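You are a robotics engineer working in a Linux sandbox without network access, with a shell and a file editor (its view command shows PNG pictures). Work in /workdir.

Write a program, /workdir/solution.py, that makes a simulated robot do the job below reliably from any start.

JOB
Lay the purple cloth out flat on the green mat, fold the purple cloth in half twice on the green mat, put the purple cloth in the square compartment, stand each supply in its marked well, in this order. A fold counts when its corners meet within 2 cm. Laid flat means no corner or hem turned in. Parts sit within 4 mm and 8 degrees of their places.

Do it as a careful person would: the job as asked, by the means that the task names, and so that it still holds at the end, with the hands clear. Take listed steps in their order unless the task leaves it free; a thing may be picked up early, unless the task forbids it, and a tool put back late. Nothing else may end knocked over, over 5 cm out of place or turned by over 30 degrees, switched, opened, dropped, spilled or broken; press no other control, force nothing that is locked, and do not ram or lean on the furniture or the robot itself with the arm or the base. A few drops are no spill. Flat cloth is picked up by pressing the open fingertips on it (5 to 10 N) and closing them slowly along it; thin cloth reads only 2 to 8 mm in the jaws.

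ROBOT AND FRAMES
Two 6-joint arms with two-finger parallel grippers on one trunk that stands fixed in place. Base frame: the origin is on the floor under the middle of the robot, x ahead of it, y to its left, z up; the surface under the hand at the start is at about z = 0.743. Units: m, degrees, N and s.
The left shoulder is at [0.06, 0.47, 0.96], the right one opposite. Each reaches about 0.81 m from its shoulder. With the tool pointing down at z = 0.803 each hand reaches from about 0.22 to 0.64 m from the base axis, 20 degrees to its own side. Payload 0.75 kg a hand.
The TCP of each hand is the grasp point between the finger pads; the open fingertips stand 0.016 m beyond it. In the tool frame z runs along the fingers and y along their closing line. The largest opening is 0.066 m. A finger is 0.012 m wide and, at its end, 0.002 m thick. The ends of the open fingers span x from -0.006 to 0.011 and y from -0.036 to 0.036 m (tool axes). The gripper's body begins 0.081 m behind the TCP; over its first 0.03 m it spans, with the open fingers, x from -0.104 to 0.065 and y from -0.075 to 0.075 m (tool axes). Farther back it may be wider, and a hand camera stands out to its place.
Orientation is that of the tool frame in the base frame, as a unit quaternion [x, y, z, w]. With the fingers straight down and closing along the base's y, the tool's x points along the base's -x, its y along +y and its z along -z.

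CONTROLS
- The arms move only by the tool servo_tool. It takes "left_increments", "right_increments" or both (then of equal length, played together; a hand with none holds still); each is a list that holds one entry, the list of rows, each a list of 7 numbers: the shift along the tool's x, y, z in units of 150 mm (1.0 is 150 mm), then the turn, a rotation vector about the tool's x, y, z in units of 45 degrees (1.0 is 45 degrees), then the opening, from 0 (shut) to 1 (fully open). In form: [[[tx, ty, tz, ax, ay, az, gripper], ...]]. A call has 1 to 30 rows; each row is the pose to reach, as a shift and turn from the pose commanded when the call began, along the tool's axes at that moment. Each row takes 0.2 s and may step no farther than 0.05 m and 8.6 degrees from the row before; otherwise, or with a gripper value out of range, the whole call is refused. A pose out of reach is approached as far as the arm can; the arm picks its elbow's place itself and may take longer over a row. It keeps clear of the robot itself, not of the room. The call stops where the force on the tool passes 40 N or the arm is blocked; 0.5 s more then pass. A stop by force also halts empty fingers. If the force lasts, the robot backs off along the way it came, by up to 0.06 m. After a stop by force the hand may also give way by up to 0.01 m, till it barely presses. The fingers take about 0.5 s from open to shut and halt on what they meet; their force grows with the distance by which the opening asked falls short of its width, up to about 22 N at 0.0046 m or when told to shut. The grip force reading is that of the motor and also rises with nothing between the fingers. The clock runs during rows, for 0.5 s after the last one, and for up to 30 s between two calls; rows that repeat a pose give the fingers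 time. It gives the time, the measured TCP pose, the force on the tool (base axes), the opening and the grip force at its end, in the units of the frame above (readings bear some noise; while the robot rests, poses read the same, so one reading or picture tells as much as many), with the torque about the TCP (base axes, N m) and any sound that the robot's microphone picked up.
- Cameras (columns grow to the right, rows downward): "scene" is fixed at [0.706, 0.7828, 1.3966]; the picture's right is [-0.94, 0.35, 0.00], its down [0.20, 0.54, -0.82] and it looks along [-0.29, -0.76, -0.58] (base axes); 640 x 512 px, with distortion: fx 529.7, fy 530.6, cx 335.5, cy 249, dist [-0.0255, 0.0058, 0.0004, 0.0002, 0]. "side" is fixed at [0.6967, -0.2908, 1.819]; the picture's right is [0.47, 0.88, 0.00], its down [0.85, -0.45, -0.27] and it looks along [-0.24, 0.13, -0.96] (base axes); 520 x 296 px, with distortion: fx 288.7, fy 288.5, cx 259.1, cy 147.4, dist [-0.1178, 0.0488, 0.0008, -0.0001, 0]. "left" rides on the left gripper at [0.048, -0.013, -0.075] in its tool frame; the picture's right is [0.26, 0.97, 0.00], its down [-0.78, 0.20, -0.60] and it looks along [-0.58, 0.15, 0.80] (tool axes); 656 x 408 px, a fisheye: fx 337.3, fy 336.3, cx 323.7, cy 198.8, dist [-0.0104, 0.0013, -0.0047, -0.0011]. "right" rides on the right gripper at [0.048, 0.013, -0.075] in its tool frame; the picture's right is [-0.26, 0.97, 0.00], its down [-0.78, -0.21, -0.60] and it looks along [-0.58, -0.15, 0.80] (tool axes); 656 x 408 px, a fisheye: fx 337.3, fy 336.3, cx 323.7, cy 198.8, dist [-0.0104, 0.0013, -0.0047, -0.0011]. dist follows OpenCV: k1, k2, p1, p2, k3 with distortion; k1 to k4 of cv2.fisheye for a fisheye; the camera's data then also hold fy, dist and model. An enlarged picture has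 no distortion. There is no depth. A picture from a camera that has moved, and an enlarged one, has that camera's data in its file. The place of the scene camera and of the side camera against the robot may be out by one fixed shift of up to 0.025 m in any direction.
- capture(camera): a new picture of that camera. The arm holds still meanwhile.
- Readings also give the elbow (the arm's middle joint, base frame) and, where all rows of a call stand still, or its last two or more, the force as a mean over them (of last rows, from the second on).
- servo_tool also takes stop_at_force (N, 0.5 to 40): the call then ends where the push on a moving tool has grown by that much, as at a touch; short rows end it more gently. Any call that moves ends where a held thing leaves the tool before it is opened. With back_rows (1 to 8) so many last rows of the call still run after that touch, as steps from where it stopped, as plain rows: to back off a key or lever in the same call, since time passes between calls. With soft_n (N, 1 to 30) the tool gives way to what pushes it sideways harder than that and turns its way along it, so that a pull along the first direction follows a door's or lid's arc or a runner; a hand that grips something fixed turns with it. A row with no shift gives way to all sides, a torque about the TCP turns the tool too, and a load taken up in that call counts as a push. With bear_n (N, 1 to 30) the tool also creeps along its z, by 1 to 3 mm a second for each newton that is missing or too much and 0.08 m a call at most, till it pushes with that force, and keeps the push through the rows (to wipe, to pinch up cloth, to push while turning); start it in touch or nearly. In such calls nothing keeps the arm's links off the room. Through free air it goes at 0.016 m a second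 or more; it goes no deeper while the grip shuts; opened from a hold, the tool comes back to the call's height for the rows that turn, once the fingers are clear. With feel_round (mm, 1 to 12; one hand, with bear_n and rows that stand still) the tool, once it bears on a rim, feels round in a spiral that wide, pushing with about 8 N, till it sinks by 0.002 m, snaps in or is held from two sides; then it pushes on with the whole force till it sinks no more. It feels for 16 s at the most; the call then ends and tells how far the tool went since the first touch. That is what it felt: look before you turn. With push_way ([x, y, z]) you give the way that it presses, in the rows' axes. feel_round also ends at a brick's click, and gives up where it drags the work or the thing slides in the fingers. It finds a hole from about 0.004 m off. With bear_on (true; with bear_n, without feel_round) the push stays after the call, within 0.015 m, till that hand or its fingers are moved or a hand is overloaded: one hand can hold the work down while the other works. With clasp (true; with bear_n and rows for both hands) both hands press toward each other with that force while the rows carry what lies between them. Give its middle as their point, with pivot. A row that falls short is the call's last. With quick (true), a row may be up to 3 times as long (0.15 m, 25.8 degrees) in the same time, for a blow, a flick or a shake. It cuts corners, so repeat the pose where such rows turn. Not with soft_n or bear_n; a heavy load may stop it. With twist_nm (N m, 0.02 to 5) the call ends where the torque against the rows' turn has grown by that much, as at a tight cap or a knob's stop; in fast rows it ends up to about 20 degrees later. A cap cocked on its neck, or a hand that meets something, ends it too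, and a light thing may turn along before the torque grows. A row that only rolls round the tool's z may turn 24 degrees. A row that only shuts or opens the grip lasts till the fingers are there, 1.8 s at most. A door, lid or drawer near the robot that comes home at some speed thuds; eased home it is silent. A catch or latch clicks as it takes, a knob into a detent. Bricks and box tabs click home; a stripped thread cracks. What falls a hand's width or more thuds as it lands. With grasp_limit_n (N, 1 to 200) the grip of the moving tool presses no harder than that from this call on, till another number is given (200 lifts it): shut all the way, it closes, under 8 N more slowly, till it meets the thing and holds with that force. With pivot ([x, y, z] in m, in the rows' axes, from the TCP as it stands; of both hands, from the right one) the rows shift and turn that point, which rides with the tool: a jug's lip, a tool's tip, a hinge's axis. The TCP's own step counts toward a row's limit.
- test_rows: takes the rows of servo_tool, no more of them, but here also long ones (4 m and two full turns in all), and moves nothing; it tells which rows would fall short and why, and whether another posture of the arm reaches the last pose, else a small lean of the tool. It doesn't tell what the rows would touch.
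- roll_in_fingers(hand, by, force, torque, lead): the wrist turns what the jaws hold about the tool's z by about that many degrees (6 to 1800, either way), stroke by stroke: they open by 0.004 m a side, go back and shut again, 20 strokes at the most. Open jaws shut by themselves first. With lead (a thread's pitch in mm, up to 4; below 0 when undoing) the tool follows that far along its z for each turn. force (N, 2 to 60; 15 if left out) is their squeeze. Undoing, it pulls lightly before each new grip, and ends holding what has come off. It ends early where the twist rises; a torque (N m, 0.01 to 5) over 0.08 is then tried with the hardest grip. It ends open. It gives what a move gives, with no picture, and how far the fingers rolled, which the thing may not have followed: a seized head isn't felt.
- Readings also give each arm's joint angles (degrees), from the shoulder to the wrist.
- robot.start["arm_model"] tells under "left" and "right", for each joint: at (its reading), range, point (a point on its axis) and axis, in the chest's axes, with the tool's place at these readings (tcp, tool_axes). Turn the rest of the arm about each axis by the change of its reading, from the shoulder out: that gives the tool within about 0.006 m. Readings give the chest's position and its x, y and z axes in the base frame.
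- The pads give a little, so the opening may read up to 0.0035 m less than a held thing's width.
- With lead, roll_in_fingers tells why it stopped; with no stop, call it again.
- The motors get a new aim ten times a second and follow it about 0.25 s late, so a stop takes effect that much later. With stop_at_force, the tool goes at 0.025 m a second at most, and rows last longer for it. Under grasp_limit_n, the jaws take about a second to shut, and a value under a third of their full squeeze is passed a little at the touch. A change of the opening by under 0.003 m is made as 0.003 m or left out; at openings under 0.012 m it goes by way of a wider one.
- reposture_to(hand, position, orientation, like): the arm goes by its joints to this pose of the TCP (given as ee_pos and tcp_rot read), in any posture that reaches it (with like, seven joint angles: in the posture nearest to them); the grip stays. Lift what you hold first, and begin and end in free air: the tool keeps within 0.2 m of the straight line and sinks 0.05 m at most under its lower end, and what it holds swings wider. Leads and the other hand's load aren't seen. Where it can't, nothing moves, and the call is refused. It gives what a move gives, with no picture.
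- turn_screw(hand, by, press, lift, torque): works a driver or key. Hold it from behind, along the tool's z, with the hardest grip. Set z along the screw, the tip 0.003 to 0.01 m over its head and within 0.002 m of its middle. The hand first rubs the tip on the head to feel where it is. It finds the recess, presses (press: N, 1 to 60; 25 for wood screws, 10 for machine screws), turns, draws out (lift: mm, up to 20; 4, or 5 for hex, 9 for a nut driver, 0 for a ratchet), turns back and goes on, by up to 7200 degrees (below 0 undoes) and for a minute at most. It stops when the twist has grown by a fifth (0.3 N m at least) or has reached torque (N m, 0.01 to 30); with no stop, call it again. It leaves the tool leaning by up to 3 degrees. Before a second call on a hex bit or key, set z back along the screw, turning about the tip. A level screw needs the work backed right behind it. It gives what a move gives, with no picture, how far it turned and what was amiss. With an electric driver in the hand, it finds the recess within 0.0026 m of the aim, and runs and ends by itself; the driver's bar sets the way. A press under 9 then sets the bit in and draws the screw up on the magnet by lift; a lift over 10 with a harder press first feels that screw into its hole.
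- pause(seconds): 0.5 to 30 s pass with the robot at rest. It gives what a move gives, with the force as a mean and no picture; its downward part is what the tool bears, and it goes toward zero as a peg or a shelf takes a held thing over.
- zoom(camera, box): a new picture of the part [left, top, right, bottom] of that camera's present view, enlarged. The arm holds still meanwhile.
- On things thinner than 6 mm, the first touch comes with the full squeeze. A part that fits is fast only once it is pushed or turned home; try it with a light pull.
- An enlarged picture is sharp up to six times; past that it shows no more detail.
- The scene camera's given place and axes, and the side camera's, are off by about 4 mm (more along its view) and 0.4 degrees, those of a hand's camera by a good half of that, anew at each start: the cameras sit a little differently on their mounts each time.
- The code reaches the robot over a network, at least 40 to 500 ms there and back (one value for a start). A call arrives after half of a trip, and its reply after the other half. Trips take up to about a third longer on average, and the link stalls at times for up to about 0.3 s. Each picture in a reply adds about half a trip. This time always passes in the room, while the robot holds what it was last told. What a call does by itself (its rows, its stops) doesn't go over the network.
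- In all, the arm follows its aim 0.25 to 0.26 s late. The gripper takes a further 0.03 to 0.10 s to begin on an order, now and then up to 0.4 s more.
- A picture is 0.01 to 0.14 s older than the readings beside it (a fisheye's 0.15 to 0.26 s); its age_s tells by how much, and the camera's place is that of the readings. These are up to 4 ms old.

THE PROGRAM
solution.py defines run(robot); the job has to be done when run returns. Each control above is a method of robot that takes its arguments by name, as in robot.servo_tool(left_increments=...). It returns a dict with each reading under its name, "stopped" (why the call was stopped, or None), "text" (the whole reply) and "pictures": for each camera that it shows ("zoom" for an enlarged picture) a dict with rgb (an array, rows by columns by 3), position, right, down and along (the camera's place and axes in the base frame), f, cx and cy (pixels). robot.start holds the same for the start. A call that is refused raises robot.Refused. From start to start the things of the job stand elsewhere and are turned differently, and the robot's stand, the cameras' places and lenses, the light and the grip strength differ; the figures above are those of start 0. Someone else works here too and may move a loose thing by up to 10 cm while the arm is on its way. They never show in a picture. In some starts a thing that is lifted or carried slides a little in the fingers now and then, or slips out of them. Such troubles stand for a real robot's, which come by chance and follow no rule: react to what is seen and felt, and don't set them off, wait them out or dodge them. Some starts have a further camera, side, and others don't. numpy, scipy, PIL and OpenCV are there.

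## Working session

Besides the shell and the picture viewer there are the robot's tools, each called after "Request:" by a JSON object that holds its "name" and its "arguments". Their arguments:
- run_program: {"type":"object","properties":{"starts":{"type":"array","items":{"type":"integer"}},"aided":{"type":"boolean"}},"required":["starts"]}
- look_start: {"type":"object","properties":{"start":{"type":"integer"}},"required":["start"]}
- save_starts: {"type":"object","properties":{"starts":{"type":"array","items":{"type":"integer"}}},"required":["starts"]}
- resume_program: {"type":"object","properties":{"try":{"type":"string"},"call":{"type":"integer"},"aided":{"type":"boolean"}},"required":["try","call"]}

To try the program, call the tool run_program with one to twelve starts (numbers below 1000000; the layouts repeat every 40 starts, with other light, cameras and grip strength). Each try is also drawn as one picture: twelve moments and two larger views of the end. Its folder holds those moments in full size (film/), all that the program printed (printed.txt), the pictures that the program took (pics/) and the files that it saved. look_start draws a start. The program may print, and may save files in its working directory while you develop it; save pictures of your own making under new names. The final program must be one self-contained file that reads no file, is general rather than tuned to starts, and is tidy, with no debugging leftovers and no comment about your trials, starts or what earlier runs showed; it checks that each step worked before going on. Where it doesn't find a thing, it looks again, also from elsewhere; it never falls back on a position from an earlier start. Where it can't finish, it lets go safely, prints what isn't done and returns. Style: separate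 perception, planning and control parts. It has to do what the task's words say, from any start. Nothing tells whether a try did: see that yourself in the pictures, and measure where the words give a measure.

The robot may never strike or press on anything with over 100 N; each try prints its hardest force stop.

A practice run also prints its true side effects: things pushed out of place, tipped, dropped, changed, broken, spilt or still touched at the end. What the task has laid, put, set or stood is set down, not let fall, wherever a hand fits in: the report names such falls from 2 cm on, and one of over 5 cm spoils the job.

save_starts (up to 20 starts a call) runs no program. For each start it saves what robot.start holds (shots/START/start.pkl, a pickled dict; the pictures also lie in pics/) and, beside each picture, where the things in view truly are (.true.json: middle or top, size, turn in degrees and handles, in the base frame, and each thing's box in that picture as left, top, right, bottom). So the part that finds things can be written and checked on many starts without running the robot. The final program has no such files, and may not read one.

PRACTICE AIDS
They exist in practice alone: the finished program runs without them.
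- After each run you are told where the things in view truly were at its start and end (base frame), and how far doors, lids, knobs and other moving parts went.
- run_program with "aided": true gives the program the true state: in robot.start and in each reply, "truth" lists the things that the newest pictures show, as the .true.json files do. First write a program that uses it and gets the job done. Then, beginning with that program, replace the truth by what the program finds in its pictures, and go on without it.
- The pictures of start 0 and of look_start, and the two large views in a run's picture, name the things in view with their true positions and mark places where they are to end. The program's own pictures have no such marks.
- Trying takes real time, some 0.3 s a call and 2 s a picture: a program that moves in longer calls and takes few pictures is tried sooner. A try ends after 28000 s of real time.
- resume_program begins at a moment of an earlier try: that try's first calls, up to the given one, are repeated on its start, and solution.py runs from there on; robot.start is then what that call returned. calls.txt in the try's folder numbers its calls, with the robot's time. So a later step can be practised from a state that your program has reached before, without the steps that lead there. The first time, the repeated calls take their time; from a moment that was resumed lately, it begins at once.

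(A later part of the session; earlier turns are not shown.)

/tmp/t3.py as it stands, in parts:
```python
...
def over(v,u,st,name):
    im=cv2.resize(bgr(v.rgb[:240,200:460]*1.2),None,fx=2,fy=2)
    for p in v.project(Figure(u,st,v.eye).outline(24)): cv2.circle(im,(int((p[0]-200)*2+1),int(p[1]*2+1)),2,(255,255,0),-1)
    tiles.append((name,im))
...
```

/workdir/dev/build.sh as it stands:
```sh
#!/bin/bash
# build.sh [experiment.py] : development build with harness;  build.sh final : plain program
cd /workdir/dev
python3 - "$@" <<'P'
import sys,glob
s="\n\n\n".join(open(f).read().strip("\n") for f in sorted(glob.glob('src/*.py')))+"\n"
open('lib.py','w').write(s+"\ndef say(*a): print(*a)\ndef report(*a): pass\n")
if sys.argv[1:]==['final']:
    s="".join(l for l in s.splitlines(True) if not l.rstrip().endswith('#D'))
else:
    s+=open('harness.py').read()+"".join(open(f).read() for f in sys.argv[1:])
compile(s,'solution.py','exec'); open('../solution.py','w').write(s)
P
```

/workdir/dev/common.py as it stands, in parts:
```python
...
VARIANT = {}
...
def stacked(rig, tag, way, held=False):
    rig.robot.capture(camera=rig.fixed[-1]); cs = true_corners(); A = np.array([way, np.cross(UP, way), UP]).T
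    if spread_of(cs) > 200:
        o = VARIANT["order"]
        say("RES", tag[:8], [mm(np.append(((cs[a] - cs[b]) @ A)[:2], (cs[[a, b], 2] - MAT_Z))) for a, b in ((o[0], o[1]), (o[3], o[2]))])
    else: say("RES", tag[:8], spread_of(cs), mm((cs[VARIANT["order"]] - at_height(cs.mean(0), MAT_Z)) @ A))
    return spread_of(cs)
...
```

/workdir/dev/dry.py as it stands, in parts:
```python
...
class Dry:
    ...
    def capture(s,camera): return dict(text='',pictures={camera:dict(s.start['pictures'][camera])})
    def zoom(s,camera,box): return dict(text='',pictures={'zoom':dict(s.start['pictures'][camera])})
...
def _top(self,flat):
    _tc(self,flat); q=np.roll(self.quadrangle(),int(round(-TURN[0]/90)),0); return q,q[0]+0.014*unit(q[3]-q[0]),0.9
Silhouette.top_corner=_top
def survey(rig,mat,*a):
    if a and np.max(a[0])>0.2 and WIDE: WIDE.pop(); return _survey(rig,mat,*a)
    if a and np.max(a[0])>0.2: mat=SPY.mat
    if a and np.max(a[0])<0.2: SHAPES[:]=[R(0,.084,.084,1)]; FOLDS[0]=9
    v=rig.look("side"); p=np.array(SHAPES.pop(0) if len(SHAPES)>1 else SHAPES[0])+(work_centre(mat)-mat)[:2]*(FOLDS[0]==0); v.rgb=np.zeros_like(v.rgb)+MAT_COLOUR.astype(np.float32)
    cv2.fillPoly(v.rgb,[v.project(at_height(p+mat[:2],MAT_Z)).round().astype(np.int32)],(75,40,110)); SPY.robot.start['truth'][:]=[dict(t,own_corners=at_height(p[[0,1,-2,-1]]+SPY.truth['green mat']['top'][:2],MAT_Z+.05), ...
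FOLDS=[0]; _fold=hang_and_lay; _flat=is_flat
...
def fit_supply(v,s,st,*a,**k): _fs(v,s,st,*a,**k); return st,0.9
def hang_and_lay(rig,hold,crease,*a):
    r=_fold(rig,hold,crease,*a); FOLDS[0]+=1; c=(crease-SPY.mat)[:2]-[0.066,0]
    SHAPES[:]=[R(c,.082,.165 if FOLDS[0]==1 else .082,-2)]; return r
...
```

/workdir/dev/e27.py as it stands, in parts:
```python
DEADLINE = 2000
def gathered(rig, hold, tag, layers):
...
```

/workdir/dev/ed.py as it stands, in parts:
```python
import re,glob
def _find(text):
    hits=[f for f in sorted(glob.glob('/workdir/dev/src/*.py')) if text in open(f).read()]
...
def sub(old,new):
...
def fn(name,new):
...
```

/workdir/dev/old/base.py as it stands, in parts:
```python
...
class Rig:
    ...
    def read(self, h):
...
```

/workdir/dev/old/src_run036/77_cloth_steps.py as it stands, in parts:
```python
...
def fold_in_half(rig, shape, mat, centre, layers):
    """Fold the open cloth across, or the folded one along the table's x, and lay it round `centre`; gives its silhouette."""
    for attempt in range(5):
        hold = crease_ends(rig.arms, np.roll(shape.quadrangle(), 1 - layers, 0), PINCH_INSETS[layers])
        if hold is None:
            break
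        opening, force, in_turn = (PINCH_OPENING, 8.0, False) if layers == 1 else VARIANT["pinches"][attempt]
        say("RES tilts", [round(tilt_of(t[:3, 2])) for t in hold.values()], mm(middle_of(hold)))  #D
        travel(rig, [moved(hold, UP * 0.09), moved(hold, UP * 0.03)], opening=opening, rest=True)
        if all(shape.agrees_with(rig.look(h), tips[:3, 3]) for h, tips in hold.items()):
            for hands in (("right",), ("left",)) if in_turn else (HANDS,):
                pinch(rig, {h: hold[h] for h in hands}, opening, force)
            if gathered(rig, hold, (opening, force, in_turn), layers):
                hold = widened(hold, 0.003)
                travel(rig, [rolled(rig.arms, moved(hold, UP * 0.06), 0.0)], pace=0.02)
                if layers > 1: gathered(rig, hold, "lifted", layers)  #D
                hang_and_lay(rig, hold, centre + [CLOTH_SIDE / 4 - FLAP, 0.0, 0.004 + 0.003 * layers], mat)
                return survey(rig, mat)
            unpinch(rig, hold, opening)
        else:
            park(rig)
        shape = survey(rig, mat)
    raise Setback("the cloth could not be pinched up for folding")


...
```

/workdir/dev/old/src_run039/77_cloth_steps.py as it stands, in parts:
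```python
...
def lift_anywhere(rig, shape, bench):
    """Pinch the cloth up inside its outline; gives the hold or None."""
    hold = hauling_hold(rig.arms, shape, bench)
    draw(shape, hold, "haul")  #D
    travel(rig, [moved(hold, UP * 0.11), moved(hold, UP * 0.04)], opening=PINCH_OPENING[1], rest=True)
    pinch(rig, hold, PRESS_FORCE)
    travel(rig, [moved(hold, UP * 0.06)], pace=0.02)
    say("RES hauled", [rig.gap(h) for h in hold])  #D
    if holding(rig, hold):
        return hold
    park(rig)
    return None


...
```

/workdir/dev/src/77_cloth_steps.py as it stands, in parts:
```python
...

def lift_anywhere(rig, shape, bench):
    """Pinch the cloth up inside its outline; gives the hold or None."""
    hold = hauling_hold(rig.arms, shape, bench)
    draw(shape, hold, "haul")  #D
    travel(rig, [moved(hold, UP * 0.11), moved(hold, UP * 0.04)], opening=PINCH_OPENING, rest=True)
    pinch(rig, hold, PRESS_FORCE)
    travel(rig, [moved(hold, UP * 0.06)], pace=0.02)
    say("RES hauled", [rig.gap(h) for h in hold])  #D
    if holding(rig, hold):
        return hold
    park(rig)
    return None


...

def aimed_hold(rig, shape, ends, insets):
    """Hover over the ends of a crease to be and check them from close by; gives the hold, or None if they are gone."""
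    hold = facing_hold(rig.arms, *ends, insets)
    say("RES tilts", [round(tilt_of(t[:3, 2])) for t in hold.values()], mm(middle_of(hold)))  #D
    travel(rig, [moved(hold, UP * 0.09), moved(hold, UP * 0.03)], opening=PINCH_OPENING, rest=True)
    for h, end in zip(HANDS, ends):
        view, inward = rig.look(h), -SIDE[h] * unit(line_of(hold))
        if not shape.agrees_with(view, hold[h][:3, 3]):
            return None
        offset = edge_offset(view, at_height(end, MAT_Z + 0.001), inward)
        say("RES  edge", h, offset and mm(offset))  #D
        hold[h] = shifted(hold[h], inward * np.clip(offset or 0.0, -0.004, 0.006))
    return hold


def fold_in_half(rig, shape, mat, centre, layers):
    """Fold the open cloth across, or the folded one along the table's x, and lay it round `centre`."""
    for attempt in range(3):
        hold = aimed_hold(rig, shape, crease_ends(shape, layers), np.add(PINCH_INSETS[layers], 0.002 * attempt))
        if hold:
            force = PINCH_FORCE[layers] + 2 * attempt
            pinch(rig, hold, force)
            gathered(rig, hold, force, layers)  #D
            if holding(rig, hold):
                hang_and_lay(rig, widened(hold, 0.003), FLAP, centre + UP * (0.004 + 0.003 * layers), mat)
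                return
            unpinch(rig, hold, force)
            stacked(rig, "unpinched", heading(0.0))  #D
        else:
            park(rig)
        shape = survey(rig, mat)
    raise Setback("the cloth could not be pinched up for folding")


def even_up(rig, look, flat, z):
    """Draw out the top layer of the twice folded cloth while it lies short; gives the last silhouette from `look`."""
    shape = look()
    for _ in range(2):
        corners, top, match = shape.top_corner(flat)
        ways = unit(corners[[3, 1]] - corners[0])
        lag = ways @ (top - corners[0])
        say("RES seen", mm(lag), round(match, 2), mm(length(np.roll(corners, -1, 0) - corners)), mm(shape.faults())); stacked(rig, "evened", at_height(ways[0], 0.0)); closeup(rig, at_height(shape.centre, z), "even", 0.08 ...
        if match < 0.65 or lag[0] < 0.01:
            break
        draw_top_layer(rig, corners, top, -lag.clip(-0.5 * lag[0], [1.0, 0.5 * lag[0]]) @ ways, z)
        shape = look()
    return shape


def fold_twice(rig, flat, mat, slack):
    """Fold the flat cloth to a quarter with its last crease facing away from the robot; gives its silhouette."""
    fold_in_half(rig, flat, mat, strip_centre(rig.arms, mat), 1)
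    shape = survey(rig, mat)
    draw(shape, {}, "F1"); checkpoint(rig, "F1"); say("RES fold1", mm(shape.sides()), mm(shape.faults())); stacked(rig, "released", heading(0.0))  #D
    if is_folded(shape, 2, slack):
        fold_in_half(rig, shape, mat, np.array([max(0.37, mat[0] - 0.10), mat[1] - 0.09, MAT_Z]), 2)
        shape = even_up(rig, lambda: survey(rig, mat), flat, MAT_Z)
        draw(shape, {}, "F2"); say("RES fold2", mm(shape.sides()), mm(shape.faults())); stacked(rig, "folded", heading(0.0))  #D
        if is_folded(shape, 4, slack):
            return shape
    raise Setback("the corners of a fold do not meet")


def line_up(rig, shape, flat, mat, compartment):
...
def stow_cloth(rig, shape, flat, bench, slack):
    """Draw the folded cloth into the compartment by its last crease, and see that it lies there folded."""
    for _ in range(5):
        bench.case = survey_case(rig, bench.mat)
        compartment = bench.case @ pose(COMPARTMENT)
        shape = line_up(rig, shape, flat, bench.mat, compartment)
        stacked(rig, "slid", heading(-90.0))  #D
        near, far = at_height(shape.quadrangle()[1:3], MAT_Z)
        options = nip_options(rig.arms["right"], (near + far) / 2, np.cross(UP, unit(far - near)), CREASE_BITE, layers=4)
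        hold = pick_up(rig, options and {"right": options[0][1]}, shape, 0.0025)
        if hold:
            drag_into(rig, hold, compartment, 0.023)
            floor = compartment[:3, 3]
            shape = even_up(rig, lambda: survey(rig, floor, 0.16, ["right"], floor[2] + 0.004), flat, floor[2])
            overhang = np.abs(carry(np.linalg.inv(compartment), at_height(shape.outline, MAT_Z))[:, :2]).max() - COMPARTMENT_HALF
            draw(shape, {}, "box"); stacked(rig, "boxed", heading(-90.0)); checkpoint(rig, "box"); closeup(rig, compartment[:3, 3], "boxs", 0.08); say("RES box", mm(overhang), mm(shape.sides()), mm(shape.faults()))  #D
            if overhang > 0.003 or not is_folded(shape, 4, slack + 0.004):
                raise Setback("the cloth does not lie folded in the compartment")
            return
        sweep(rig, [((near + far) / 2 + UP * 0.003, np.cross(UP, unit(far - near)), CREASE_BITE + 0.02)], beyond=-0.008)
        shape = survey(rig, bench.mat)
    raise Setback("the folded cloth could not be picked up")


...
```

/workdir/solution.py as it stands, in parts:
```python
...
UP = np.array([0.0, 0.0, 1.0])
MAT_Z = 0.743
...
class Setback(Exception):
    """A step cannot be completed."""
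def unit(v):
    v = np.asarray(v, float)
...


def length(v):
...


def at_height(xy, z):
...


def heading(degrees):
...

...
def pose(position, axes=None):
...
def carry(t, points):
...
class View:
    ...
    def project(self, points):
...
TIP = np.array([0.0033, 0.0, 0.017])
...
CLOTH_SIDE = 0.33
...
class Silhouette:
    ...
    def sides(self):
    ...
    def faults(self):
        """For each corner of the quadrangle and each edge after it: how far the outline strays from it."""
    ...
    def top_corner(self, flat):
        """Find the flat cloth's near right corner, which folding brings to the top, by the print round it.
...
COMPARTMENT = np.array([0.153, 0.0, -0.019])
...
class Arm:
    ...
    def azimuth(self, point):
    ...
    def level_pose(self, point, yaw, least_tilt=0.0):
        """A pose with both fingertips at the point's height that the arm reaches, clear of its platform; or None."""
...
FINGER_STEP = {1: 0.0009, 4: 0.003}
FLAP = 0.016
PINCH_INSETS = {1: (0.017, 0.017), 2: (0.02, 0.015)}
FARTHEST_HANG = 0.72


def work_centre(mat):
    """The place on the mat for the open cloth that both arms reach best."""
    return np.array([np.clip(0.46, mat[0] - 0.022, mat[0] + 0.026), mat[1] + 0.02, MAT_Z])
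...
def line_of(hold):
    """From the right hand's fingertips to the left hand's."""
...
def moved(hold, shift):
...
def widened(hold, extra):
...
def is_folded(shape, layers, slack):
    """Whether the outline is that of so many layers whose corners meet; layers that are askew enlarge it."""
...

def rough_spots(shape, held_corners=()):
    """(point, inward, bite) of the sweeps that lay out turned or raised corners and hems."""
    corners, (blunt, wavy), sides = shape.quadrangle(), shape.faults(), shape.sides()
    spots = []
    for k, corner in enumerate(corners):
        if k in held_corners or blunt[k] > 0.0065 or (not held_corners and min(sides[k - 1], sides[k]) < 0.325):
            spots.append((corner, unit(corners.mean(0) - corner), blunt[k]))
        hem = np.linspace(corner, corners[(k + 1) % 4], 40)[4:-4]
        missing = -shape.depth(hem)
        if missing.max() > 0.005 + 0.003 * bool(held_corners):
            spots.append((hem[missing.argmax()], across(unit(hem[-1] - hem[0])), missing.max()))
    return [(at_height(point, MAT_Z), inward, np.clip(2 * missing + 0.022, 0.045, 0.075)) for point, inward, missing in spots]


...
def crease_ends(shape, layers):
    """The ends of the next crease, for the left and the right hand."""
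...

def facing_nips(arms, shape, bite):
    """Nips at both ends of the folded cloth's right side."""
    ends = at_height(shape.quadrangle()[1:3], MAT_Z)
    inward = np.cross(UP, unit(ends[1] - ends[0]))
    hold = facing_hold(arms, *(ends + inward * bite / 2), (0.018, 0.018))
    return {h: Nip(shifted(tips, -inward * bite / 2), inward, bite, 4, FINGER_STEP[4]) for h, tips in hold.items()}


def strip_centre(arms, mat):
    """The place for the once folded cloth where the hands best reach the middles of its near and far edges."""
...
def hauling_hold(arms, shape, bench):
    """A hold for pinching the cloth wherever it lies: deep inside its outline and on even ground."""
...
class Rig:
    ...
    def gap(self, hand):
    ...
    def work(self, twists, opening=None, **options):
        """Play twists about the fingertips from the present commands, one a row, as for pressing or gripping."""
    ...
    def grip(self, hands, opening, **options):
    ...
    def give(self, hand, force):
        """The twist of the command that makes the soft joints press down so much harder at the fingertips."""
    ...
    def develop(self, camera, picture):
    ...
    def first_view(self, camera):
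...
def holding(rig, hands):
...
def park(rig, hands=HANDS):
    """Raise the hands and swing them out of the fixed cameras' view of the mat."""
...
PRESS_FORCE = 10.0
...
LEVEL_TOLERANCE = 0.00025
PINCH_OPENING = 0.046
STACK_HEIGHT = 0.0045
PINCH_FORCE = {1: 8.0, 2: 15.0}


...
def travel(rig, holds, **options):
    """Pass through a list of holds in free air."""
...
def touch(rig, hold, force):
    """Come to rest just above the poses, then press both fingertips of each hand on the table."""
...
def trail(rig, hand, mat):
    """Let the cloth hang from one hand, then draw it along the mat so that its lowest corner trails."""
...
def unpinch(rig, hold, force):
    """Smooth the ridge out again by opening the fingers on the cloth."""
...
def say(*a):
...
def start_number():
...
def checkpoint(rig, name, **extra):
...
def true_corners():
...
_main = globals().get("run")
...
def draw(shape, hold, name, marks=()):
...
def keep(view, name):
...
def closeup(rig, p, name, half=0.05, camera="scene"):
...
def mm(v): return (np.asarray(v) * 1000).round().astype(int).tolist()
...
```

```bash
cd /workdir/dev; cp -r src old/src_run051; cat > /tmp/e.py <<'E'
exec(open('ed.py').read())
fn('facing_nips','')
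fn('draw_top_layer','')
sub('''PINCH_OPENING = 0.046
STACK_HEIGHT = 0.0045
PINCH_FORCE = {1: 8.0, 2: 15.0}
''','''PINCH_OPENING = {1: 0.046, 2: 0.058}
PINCH_FORCE = 7.5
RUCK_OPENINGS = (0.065, 0.044)
RUCK_FORCE = 11.0
RUCK_LIFT = 0.007
''')
fn('pinch','''
def ruck_up(rig, hold):
    """Push a low arch into both layers and open the fingers over it, so that a pinch then takes them deep."""
    touch(rig, hold, RUCK_FORCE)
    rig.grip(hold, np.linspace(*RUCK_OPENINGS, 6)[1:])
    rises = {h: np.pad(UP * RUCK_LIFT, (0, 3)) - rig.give(h, RUCK_FORCE) for h in hold}
    rig.work({h: [0.6 * rise] + [rise] * 4 for h, rise in rises.items()}, [RUCK_OPENINGS[1]] * 3 + [PINCH_OPENING[2]])
    lags(rig, hold, " rucked")  #D


def pinch(rig, hold, force):
    """Press the open fingertips on the cloth and close them along it, which raises a ridge between the jaws."""
    touch(rig, hold, force)
    rig.grip(hold, np.linspace(max(rig.opening[h] for h in hold), 0.010, 12)[1:])
    rig.work({h: [-rig.give(h, force * ease) for ease in (0.2, 0.4, 0.6, 0.8)] for h in hold}, 0.0)
''')
sub('''UP * 0.04)], opening=PINCH_OPENING, rest=True)
    pinch(rig, hold, PRESS_FORCE)''','''UP * 0.04)], opening=PINCH_OPENING[1], rest=True)
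    pinch(rig, hold, PRESS_FORCE)''')
sub('def aimed_hold(rig, shape, ends, insets):','def aimed_hold(rig, shape, ends, insets, opening):')
sub('UP * 0.03)], opening=PINCH_OPENING, rest=True)','UP * 0.03)], opening=opening, rest=True)')
fn('fold_in_half','''
def fold_in_half(rig, shape, mat, centre, layers):
    """Fold the open cloth across, or the folded one along the table's x, and lay it round `centre`."""
    opening = RUCK_OPENINGS[0] if layers > 1 else PINCH_OPENING[1]
    for attempt in range(3):
        hold = aimed_hold(rig, shape, crease_ends(shape, layers), np.add(PINCH_INSETS[layers], 0.002 * attempt), opening)
        if hold:
            if layers > 1:
                lags(rig, hold, " before")  #D
                ruck_up(rig, hold)
            pinch(rig, hold, PINCH_FORCE + 2 * attempt)
            lags(rig, hold, " shut%d" % layers); layers > 1 and peek(rig, "s")  #D
            if holding(rig, hold):
                hang_and_lay(rig, widened(hold, 0.0025), RIDGE[layers], centre + UP * (0.004 + 0.003 * layers), mat)
                return
            unpinch(rig, hold, PRESS_FORCE)
            stacked(rig, "unpinched", heading(0.0))  #D
        else:
            park(rig)
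        shape = survey(rig, mat)
    raise Setback("the cloth could not be pinched up for folding")
''')
sub('''FLAP = 0.016
''','''FLAP = 0.016
RIDGE = {1: 0.016, 2: 0.028}
''')
fn('even_up','''
def check_corners(rig, shape, flat, mat, z, limit):
    """See that the corners of the twice folded cloth meet; else shake it out by the top one, to start over."""
    spread, (corners, top, match) = corner_spread(shape, flat), shape.top_corner(flat)
    say("RES seen", mm(min(spread, 1)), mm(unit(corners[[3, 1]] - corners[0]) @ (top - corners[0])), round(match, 2), mm(length(np.roll(corners, -1, 0) - corners)), mm(shape.faults())); stacked(rig, "evened", at_height(unit(corners[3] - corners[0]), 0.0)); closeup(rig, at_height(shape.centre, z), "even", 0.08); checkpoint(rig, "even")  #D
    if spread < limit:
        return
    if match > LEAST_MATCH:
        place = at_height(top + 0.034 * unit(shape.centre - top), z + 0.003)
        tips = rig.arms["right"].level_pose(place, rig.arms["right"].azimuth(place))
        if tips is not None and lift_by_pinch(rig, {"right": tips}, 0.036, 5.0):
            trail(rig, "right", mat)
    raise Setback("the corners of the second fold do not meet")
''')
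fn('lift_anywhere','''
def lift_by_pinch(rig, hold, opening=PINCH_OPENING[1], force=PRESS_FORCE):
    """Pinch the cloth up inside its outline and lift it a little; gives the hold or None."""
    travel(rig, [moved(hold, UP * 0.11), moved(hold, UP * 0.04)], opening=opening, rest=True)
    pinch(rig, hold, force)
    travel(rig, [moved(hold, UP * 0.06)], pace=0.02)
    say("RES hauled", [rig.gap(h) for h in hold])  #D
    if holding(rig, hold):
        return hold
    park(rig)
    return None
''')
s=open('src/77_cloth_steps.py').read().replace('lift_anywhere(rig, shape, bench)','lift_by_pinch(rig, hauling_hold(rig.arms, shape, bench))'); open('src/77_cloth_steps.py','w').write(s)
fn('fold_twice','''
def fold_twice(rig, flat, mat, slack):
    """Fold the flat cloth to a quarter with its last crease facing away from the robot; gives its silhouette."""
    fold_in_half(rig, flat, mat, strip_centre(rig.arms, mat), 1)
    shape = survey(rig, mat)
    draw(shape, {}, "F1"); checkpoint(rig, "F1"); say("RES fold1", mm(shape.sides()), mm(shape.faults())); stacked(rig, "released", heading(0.0))  #D
    if not is_folded(shape, 2, slack):
        raise Setback("the corners of the first fold do not meet")
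    fold_in_half(rig, shape, mat, np.array([max(0.37, mat[0] - 0.10), mat[1] - 0.09, MAT_Z]), 2)
    shape = survey(rig, mat)
    draw(shape, {}, "F2")  #D
    check_corners(rig, shape, flat, mat, MAT_Z, CORNER_LIMIT + slack)
    return shape
''')
sub('''            shape = even_up(rig, lambda: survey(rig, floor, 0.16, ["right"], floor[2] + 0.004), flat, floor[2])
''','''            shape = survey(rig, floor, 0.16, ["right"], floor[2] + 0.004)
''')
sub('''            draw(shape, {}, "box"); stacked(rig, "boxed", heading(-90.0)); checkpoint(rig, "box"); closeup(rig, compartment[:3, 3], "boxs", 0.08); say("RES box", mm(overhang), mm(shape.sides()), mm(shape.faults()))  #D
            if overhang > 0.003 or not is_folded(shape, 4, slack + 0.004):
                raise Setback("the cloth does not lie folded in the compartment")
''','''            draw(shape, {}, "box"); say("RES box", mm(overhang))  #D
            check_corners(rig, shape, flat, bench.mat, floor[2], CORNER_LIMIT + slack + 0.002)
            if overhang > 0.003:
                raise Setback("the cloth hangs over the compartment's wall")
''')
sub('''def rough_spots(''','''def corner_spread(shape, flat):
    """How far apart the corners of the twice folded cloth lie. The top one is seen; the outline tells of the others."""
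    corners, top, match = shape.top_corner(flat)
    edges = corners[[3, 1]] - corners[0]
    lag = unit(edges) @ (top - corners[0])
    hidden = 2 * (length(edges) - OUTLINE_EXCESS) - CLOTH_SIDE - lag
    return length(np.maximum(lag, hidden)) if match > LEAST_MATCH and is_folded(shape, 4, 0.008) else np.inf


def rough_spots(''')
sub('''FARTHEST_HANG = 0.72
''','''FARTHEST_HANG = 0.72
OUTLINE_EXCESS = 0.003
LEAST_MATCH = 0.8
CORNER_LIMIT = 0.017
''')
E
python3 - < /tmp/e.py
cat > e32.py <<'E'
DEADLINE = 2000
def stow_supplies(rig, bench): pass
def peek(rig, tag):
    v = rig.first_view("left"); p = v.project(rig.place("left")[None] * 0 + carry(v.pose @ np.linalg.inv(v.nominal) @ rig.frame @ pose(SPY.start["left_ee_pos"], Rotation.from_quat(SPY.start["left_tcp_rot"]).as_matrix()), TIP + [0.008, 0, 0]))[0]
    keep(rig.develop("left", rig.robot.zoom(camera="left", box=[int(p[0] - 120), max(int(p[1] - 75), 0), int(p[0] + 120), int(p[1] + 75)])["pictures"]["zoom"]), tag)
def lags(rig, hold, tag):
    rig.robot.capture(camera=rig.fixed[-1])
    line = unit(at_height(rig.place("left") - rig.place("right"), 0)); A = np.array([np.cross(line, UP), line, UP]).T
    cs = (true_corners()[VARIANT["order"]] - np.mean([rig.place(h) for h in hold], 0)) @ A
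    say("RES", tag, [round(rig.gap(h) * 1000, 1) for h in hold], "z", mm([rig.place(h)[2] - MAT_Z for h in hold]), "along", mm(cs[:, 0]), "lat", mm(cs[:, 1]), "up", mm(cs[:, 2]))
def hanging(rig, hold): lags(rig, hold, " hang%d" % (1 + (length(line_of(hold)) < 0.2)))
_stow = stow_cloth
def stow_cloth(rig, shape, flat, bench, slack):
    _stow(rig, shape, flat, bench, slack); say("RES STOWED")
    floor = (bench.case @ pose(COMPARTMENT))[:3, 3]
    check_corners(rig, survey(rig, floor, 0.16, ["right"], floor[2] + 0.004), flat, bench.mat, floor[2], 0.0)
def experiment(robot):
    global RUCK_OPENINGS, RUCK_LIFT, CORNER_LIMIT
    CORNER_LIMIT = 0.024
    if start_number() % 3 == 0: RUCK_OPENINGS = (0.065, 0.040); RUCK_LIFT = 0.011; PINCH_OPENING[2] = 0.056
    say("RES variant", mm(RUCK_OPENINGS))
    _main(robot)
E
./build.sh common.py e32.py && sed -i 's/^DEADLINE = 2000/DEADLINE = 100/' ../solution.py && timeout 300 python3 dry.py 3 60; ./build.sh common.py e32.py
```

```text
[#94 117s r4]   step [(0.0, -0.0), (-0.5, 0.5)]
[#95 118s r4]   step [(0.0, -0.0), (-0.5, 0.5)]
[#96 119s r4]   force {'l': [-23.7, 19.1, -61.5], 'r': [-23.7, -20.1, -62.1]} [array([0.3, 0.1, 0. ]), array([ 0.4, -0.2, -0.5])] level [-1.7, 2.2]
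[#99 124s r4] RES nipped [('l', 3.5, 22, 9), ('r', 3.5, 22, 15)]
[#107 133s r4] RES  taut 0.373 -0.2 [0.0035, 0.0035]
[#112 143s r5] RES 3 after hem+: area 0.99 open 1 corners(mm, mat) [[-142, -143, 50], [184, -143, 50], [184, 183, 50], [-142, 183, 50]]
[#114 148s r5]   step [(0.0, -0.2), (-0.5, 0.3)]
[#115 149s r5]   step [(0.0, -0.1), (-0.5, 0.2)]
[#116 149s r5]   step [(0.0, -0.1), (-0.5, 0.2)]
[#117 150s r5]   step [(0.0, -0.1), (-0.5, 0.2)]
[#118 151s r5]   step [(0.0, -0.1), (-0.5, 0.2)]
[#119 152s r5]   step [(0.0, -0.1), (-0.5, 0.2)]
[#120 153s r5]   force {'l': [-23.7, 17.5, -56.4], 'r': [-22.4, -13.7, -52.1]} [array([0.3, 0.1, 0. ]), array([ 0.4, -0.2, -0.5])] level [0.7, -0.7]
[#124 159s r5] RES   smoothed 0 [[1, 1, 1, 1], [2, 2, 2, 2]] [328, 326, 329, 330] open 1 54 [50, 50, 50, 50] shear -1 0
[#127 165s r5]   step [(0.0, 0.8), (-0.5, -0.7)]
[#128 166s r5]   step [(0.0, 0.2), (-0.5, -0.2)]
[#129 166s r5]   step [(0.0, 0.2), (-0.5, -0.2)]
[#130 167s r5]   step [(0.0, 0.2), (-0.5, -0.2)]
[#131 168s r5]   step [(0.0, 0.2), (-0.5, -0.2)]
[#132 169s r5]   step [(0.0, 0.2), (-0.5, -0.2)]
[#133 170s r5]   force {'l': [-7.9, 11.5, -21.1], 'r': [-8.8, -10.3, -17.9]} [array([0.3, 0.1, 0. ]), array([ 0.4, -0.2, -0.5])] level [0.2, -0.2]
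[#137 175s r6] RES   smoothed 1 [[1, 1, 1, 1], [2, 2, 2, 2]] [328, 326, 329, 330] open 1 54 [50, 50, 50, 50] shear -1 0
[#137 175s r6] CHECKPOINT flat
[#137 175s r6] RES tilts [0, 0] [460, -32, 743]
[#139 179s r6] RES  edge left None
[#140 179s r6] RES  edge right None
[#142 181s r6]   step [(0.0, -1.1), (-0.5, -1.1)]
[#143 182s r6]   step [(0.0, -0.4), (-0.5, -0.4)]
[#144 183s r6]   step [(0.0, -0.4), (-0.5, -0.4)]
[#145 184s r6]   step [(0.0, -0.4), (-0.5, -0.4)]
[#146 185s r6]   step [(0.0, -0.4), (-0.5, -0.4)]
[#147 185s r6]   step [(0.0, -0.4), (-0.5, -0.4)]
[#148 186s r6]   force {'l': [-16.6, 14.3, -40.3], 'r': [-18.1, -12.7, -35.6]} [array([0.3, 0.1, 0. ]), array([ 0.4, -0.2, -0.5])] level [-0.4, -0.4]
[#151 190s r6] RES  shut1 [3.5, 3.5] z [-36, -32] along [-147, 179, 177, -149] lat [-165, -163, 163, 161] up [84, 84, 84, 84]
[#153 193s r6] RES  hang1 [3.5, 3.5] z [189, 193] along [-164, 162, 162, -164] lat [-163, -163, 163, 163] up [-141, -141, -141, -141]
[#159 207s r7] CHECKPOINT F1
[#159 207s r7] Traceback (most recent call last):
  File "/workdir/solution.py", line 2625, in run
    try: (globals().get("experiment") or _main)(SPY)
         ~~~~~~~~~~~~~~~~~~~~~~~~~~~~~~~~~~~~~~^^^^^
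  File "/workdir/solution.py", line 2728, in experiment
    _main(robot)
    ~~~~~^^^^^^^
  File "/workdir/solution.py", line 2564, in run
    put_cloth_away(rig, bench)
    ~~~~~~~~~~~~~~^^^^^^^^^^^^
  File "/workdir/solution.py", line 2270, in put_cloth_away
    return stow_cloth(rig, fold_twice(rig, flat, bench.mat, slack), flat, bench, slack)
                           ~~~~~~~~~~^^^^^^^^^^^^^^^^^^^^^^^^^^^^^
  File "/workdir/solution.py", line 2215, in fold_twice
    draw(shape, {}, "F1"); checkpoint(rig, "F1"); say("RES fold1", mm(shape.sides()), mm(shape.faults())); stacked(rig, "released", heading(0.0))  #D
                                                                      ~~~~~~~~~~~^^
  File "/workdir/solution.py", line 504, in sides
    corners = self.quadrangle()
  File "/workdir/solution.py", line 488, in quadrangle
    corners = cv2.boxPoints(cv2.minAreaRect((self.outline * 1000).astype(np.float32))).astype(float) / 1000
                                             ^^^^^^^^^^^^
AttributeError: 'Silhouette' object has no attribute 'outline'

[#159 207s r7] END
AttributeError: 'Silhouette' object has no attribute 'outline'
```

```bash
cd /workdir/dev; python3 - <<'E'
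s=open('dry.py').read()
s=s.replace('''def hang_and_lay(rig,hold,crease,*a):
    r=_fold(rig,hold,crease,*a); FOLDS[0]+=1; c=(crease-SPY.mat)[:2]-[0.066,0]''','''def hang_and_lay(rig,hold,flap,crease,*a):
    r=_fold(rig,hold,flap,crease,*a); FOLDS[0]+=1; c=(crease-SPY.mat)[:2]''').replace("q[0]+0.014*unit","q[0]+0.004*unit")
open('dry.py','w').write(s)
E
./build.sh common.py e32.py && sed -i 's/^DEADLINE = 2000/DEADLINE = 16/' ../solution.py && timeout 300 python3 dry.py 3 2000 | grep -v "step \[\|force {" | tail -45 | cut -c1-170; ./build.sh common.py e32.py
```

```text
[#407 562s r15]   edge left None
[#418 575s r15] RES nipped [('l', 3.5, 22, 0)]
[#424 590s r16] RES 8 after trail: area 0.27 open 1 corners(mm, mat) [[-83, -85, 50], [85, -83, 50], [83, 85, 50], [-85, 83, 50]]
[#426 594s r16]   edge left None
[#434 601s r16] Traceback (most recent call last):
  File "/workdir/solution.py", line 2625, in run
    try: (globals().get("experiment") or _main)(SPY)
         ~~~~~~~~~~~~~~~~~~~~~~~~~~~~~~~~~~~~~~^^^^^
  File "/workdir/solution.py", line 2728, in experiment
    _main(robot)
    ~~~~~^^^^^^^
  File "/workdir/solution.py", line 2564, in run
    put_cloth_away(rig, bench)
    ~~~~~~~~~~~~~~^^^^^^^^^^^^
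  File "/workdir/solution.py", line 2269, in put_cloth_away
    flat = lay_flat(rig, bench)
  File "/workdir/solution.py", line 2152, in lay_flat
    move = unfold(rig, shape, bench, last, misses)
  File "/workdir/solution.py", line 2126, in unfold
    hold = pick_up(rig, {h: clear_of_border(nip, bench.mat) for h, nip in nips.items()}, shape)
  File "/workdir/solution.py", line 1864, in pick_up
    hold = nips and nip_edge(rig, nips, shape)
                    ~~~~~~~~^^^^^^^^^^^^^^^^^^
  File "/workdir/solution.py", line 1833, in nip_edge
    stroke(rig, courses, widths)
    ~~~~~~^^^^^^^^^^^^^^^^^^^^^^
  File "/workdir/solution.py", line 1812, in stroke
    rig.work({h: [twist_between(poses[0], t) for t in poses[1:]] for h, poses in courses.items()}, widths[1:])
    ~~~~~~~~^^^^^^^^^^^^^^^^^^^^^^^^^^^^^^^^^^^^^^^^^^^^^^^^^^^^^^^^^^^^^^^^^^^^^^^^^^^^^^^^^^^^^^^^^^^^^^^^^^
  File "/workdir/solution.py", line 1601, in work
    self.send({h: [back @ nudge(twist, self.place(h)) @ self.frame @ self.command[h] for twist in rows]
    ~~~~~~~~~^^^^^^^^^^^^^^^^^^^^^^^^^^^^^^^^^^^^^^^^^^^^^^^^^^^^^^^^^^^^^^^^^^^^^^^^^^^^^^^^^^^^^^^^^^
               for h, rows in twists.items()}, opening, **options)
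               ^^^^^^^^^^^^^^^^^^^^^^^^^^^^^^^^^^^^^^^^^^^^^^^^^^^
  File "/workdir/solution.py", line 1533, in send
    self.state = self.robot.servo_tool(**increments, **options)
                 ~~~~~~~~~~~~~~~~~~~~~^^^^^^^^^^^^^^^^^^^^^^^^^
  File "/workdir/solution.py", line 2590, in call
    if time.time() - _T0 > globals().get("DEADLINE", 2400): raise TimeoutError("practice time limit")
                                                            ^^^^^^^^^^^^^^^^^^^^^^^^^^^^^^^^^^^^^^^^^
TimeoutError: practice time limit

[#434 601s r16] END
Setback: the corners of the second fold do not meet.
TimeoutError: practice time limit
```

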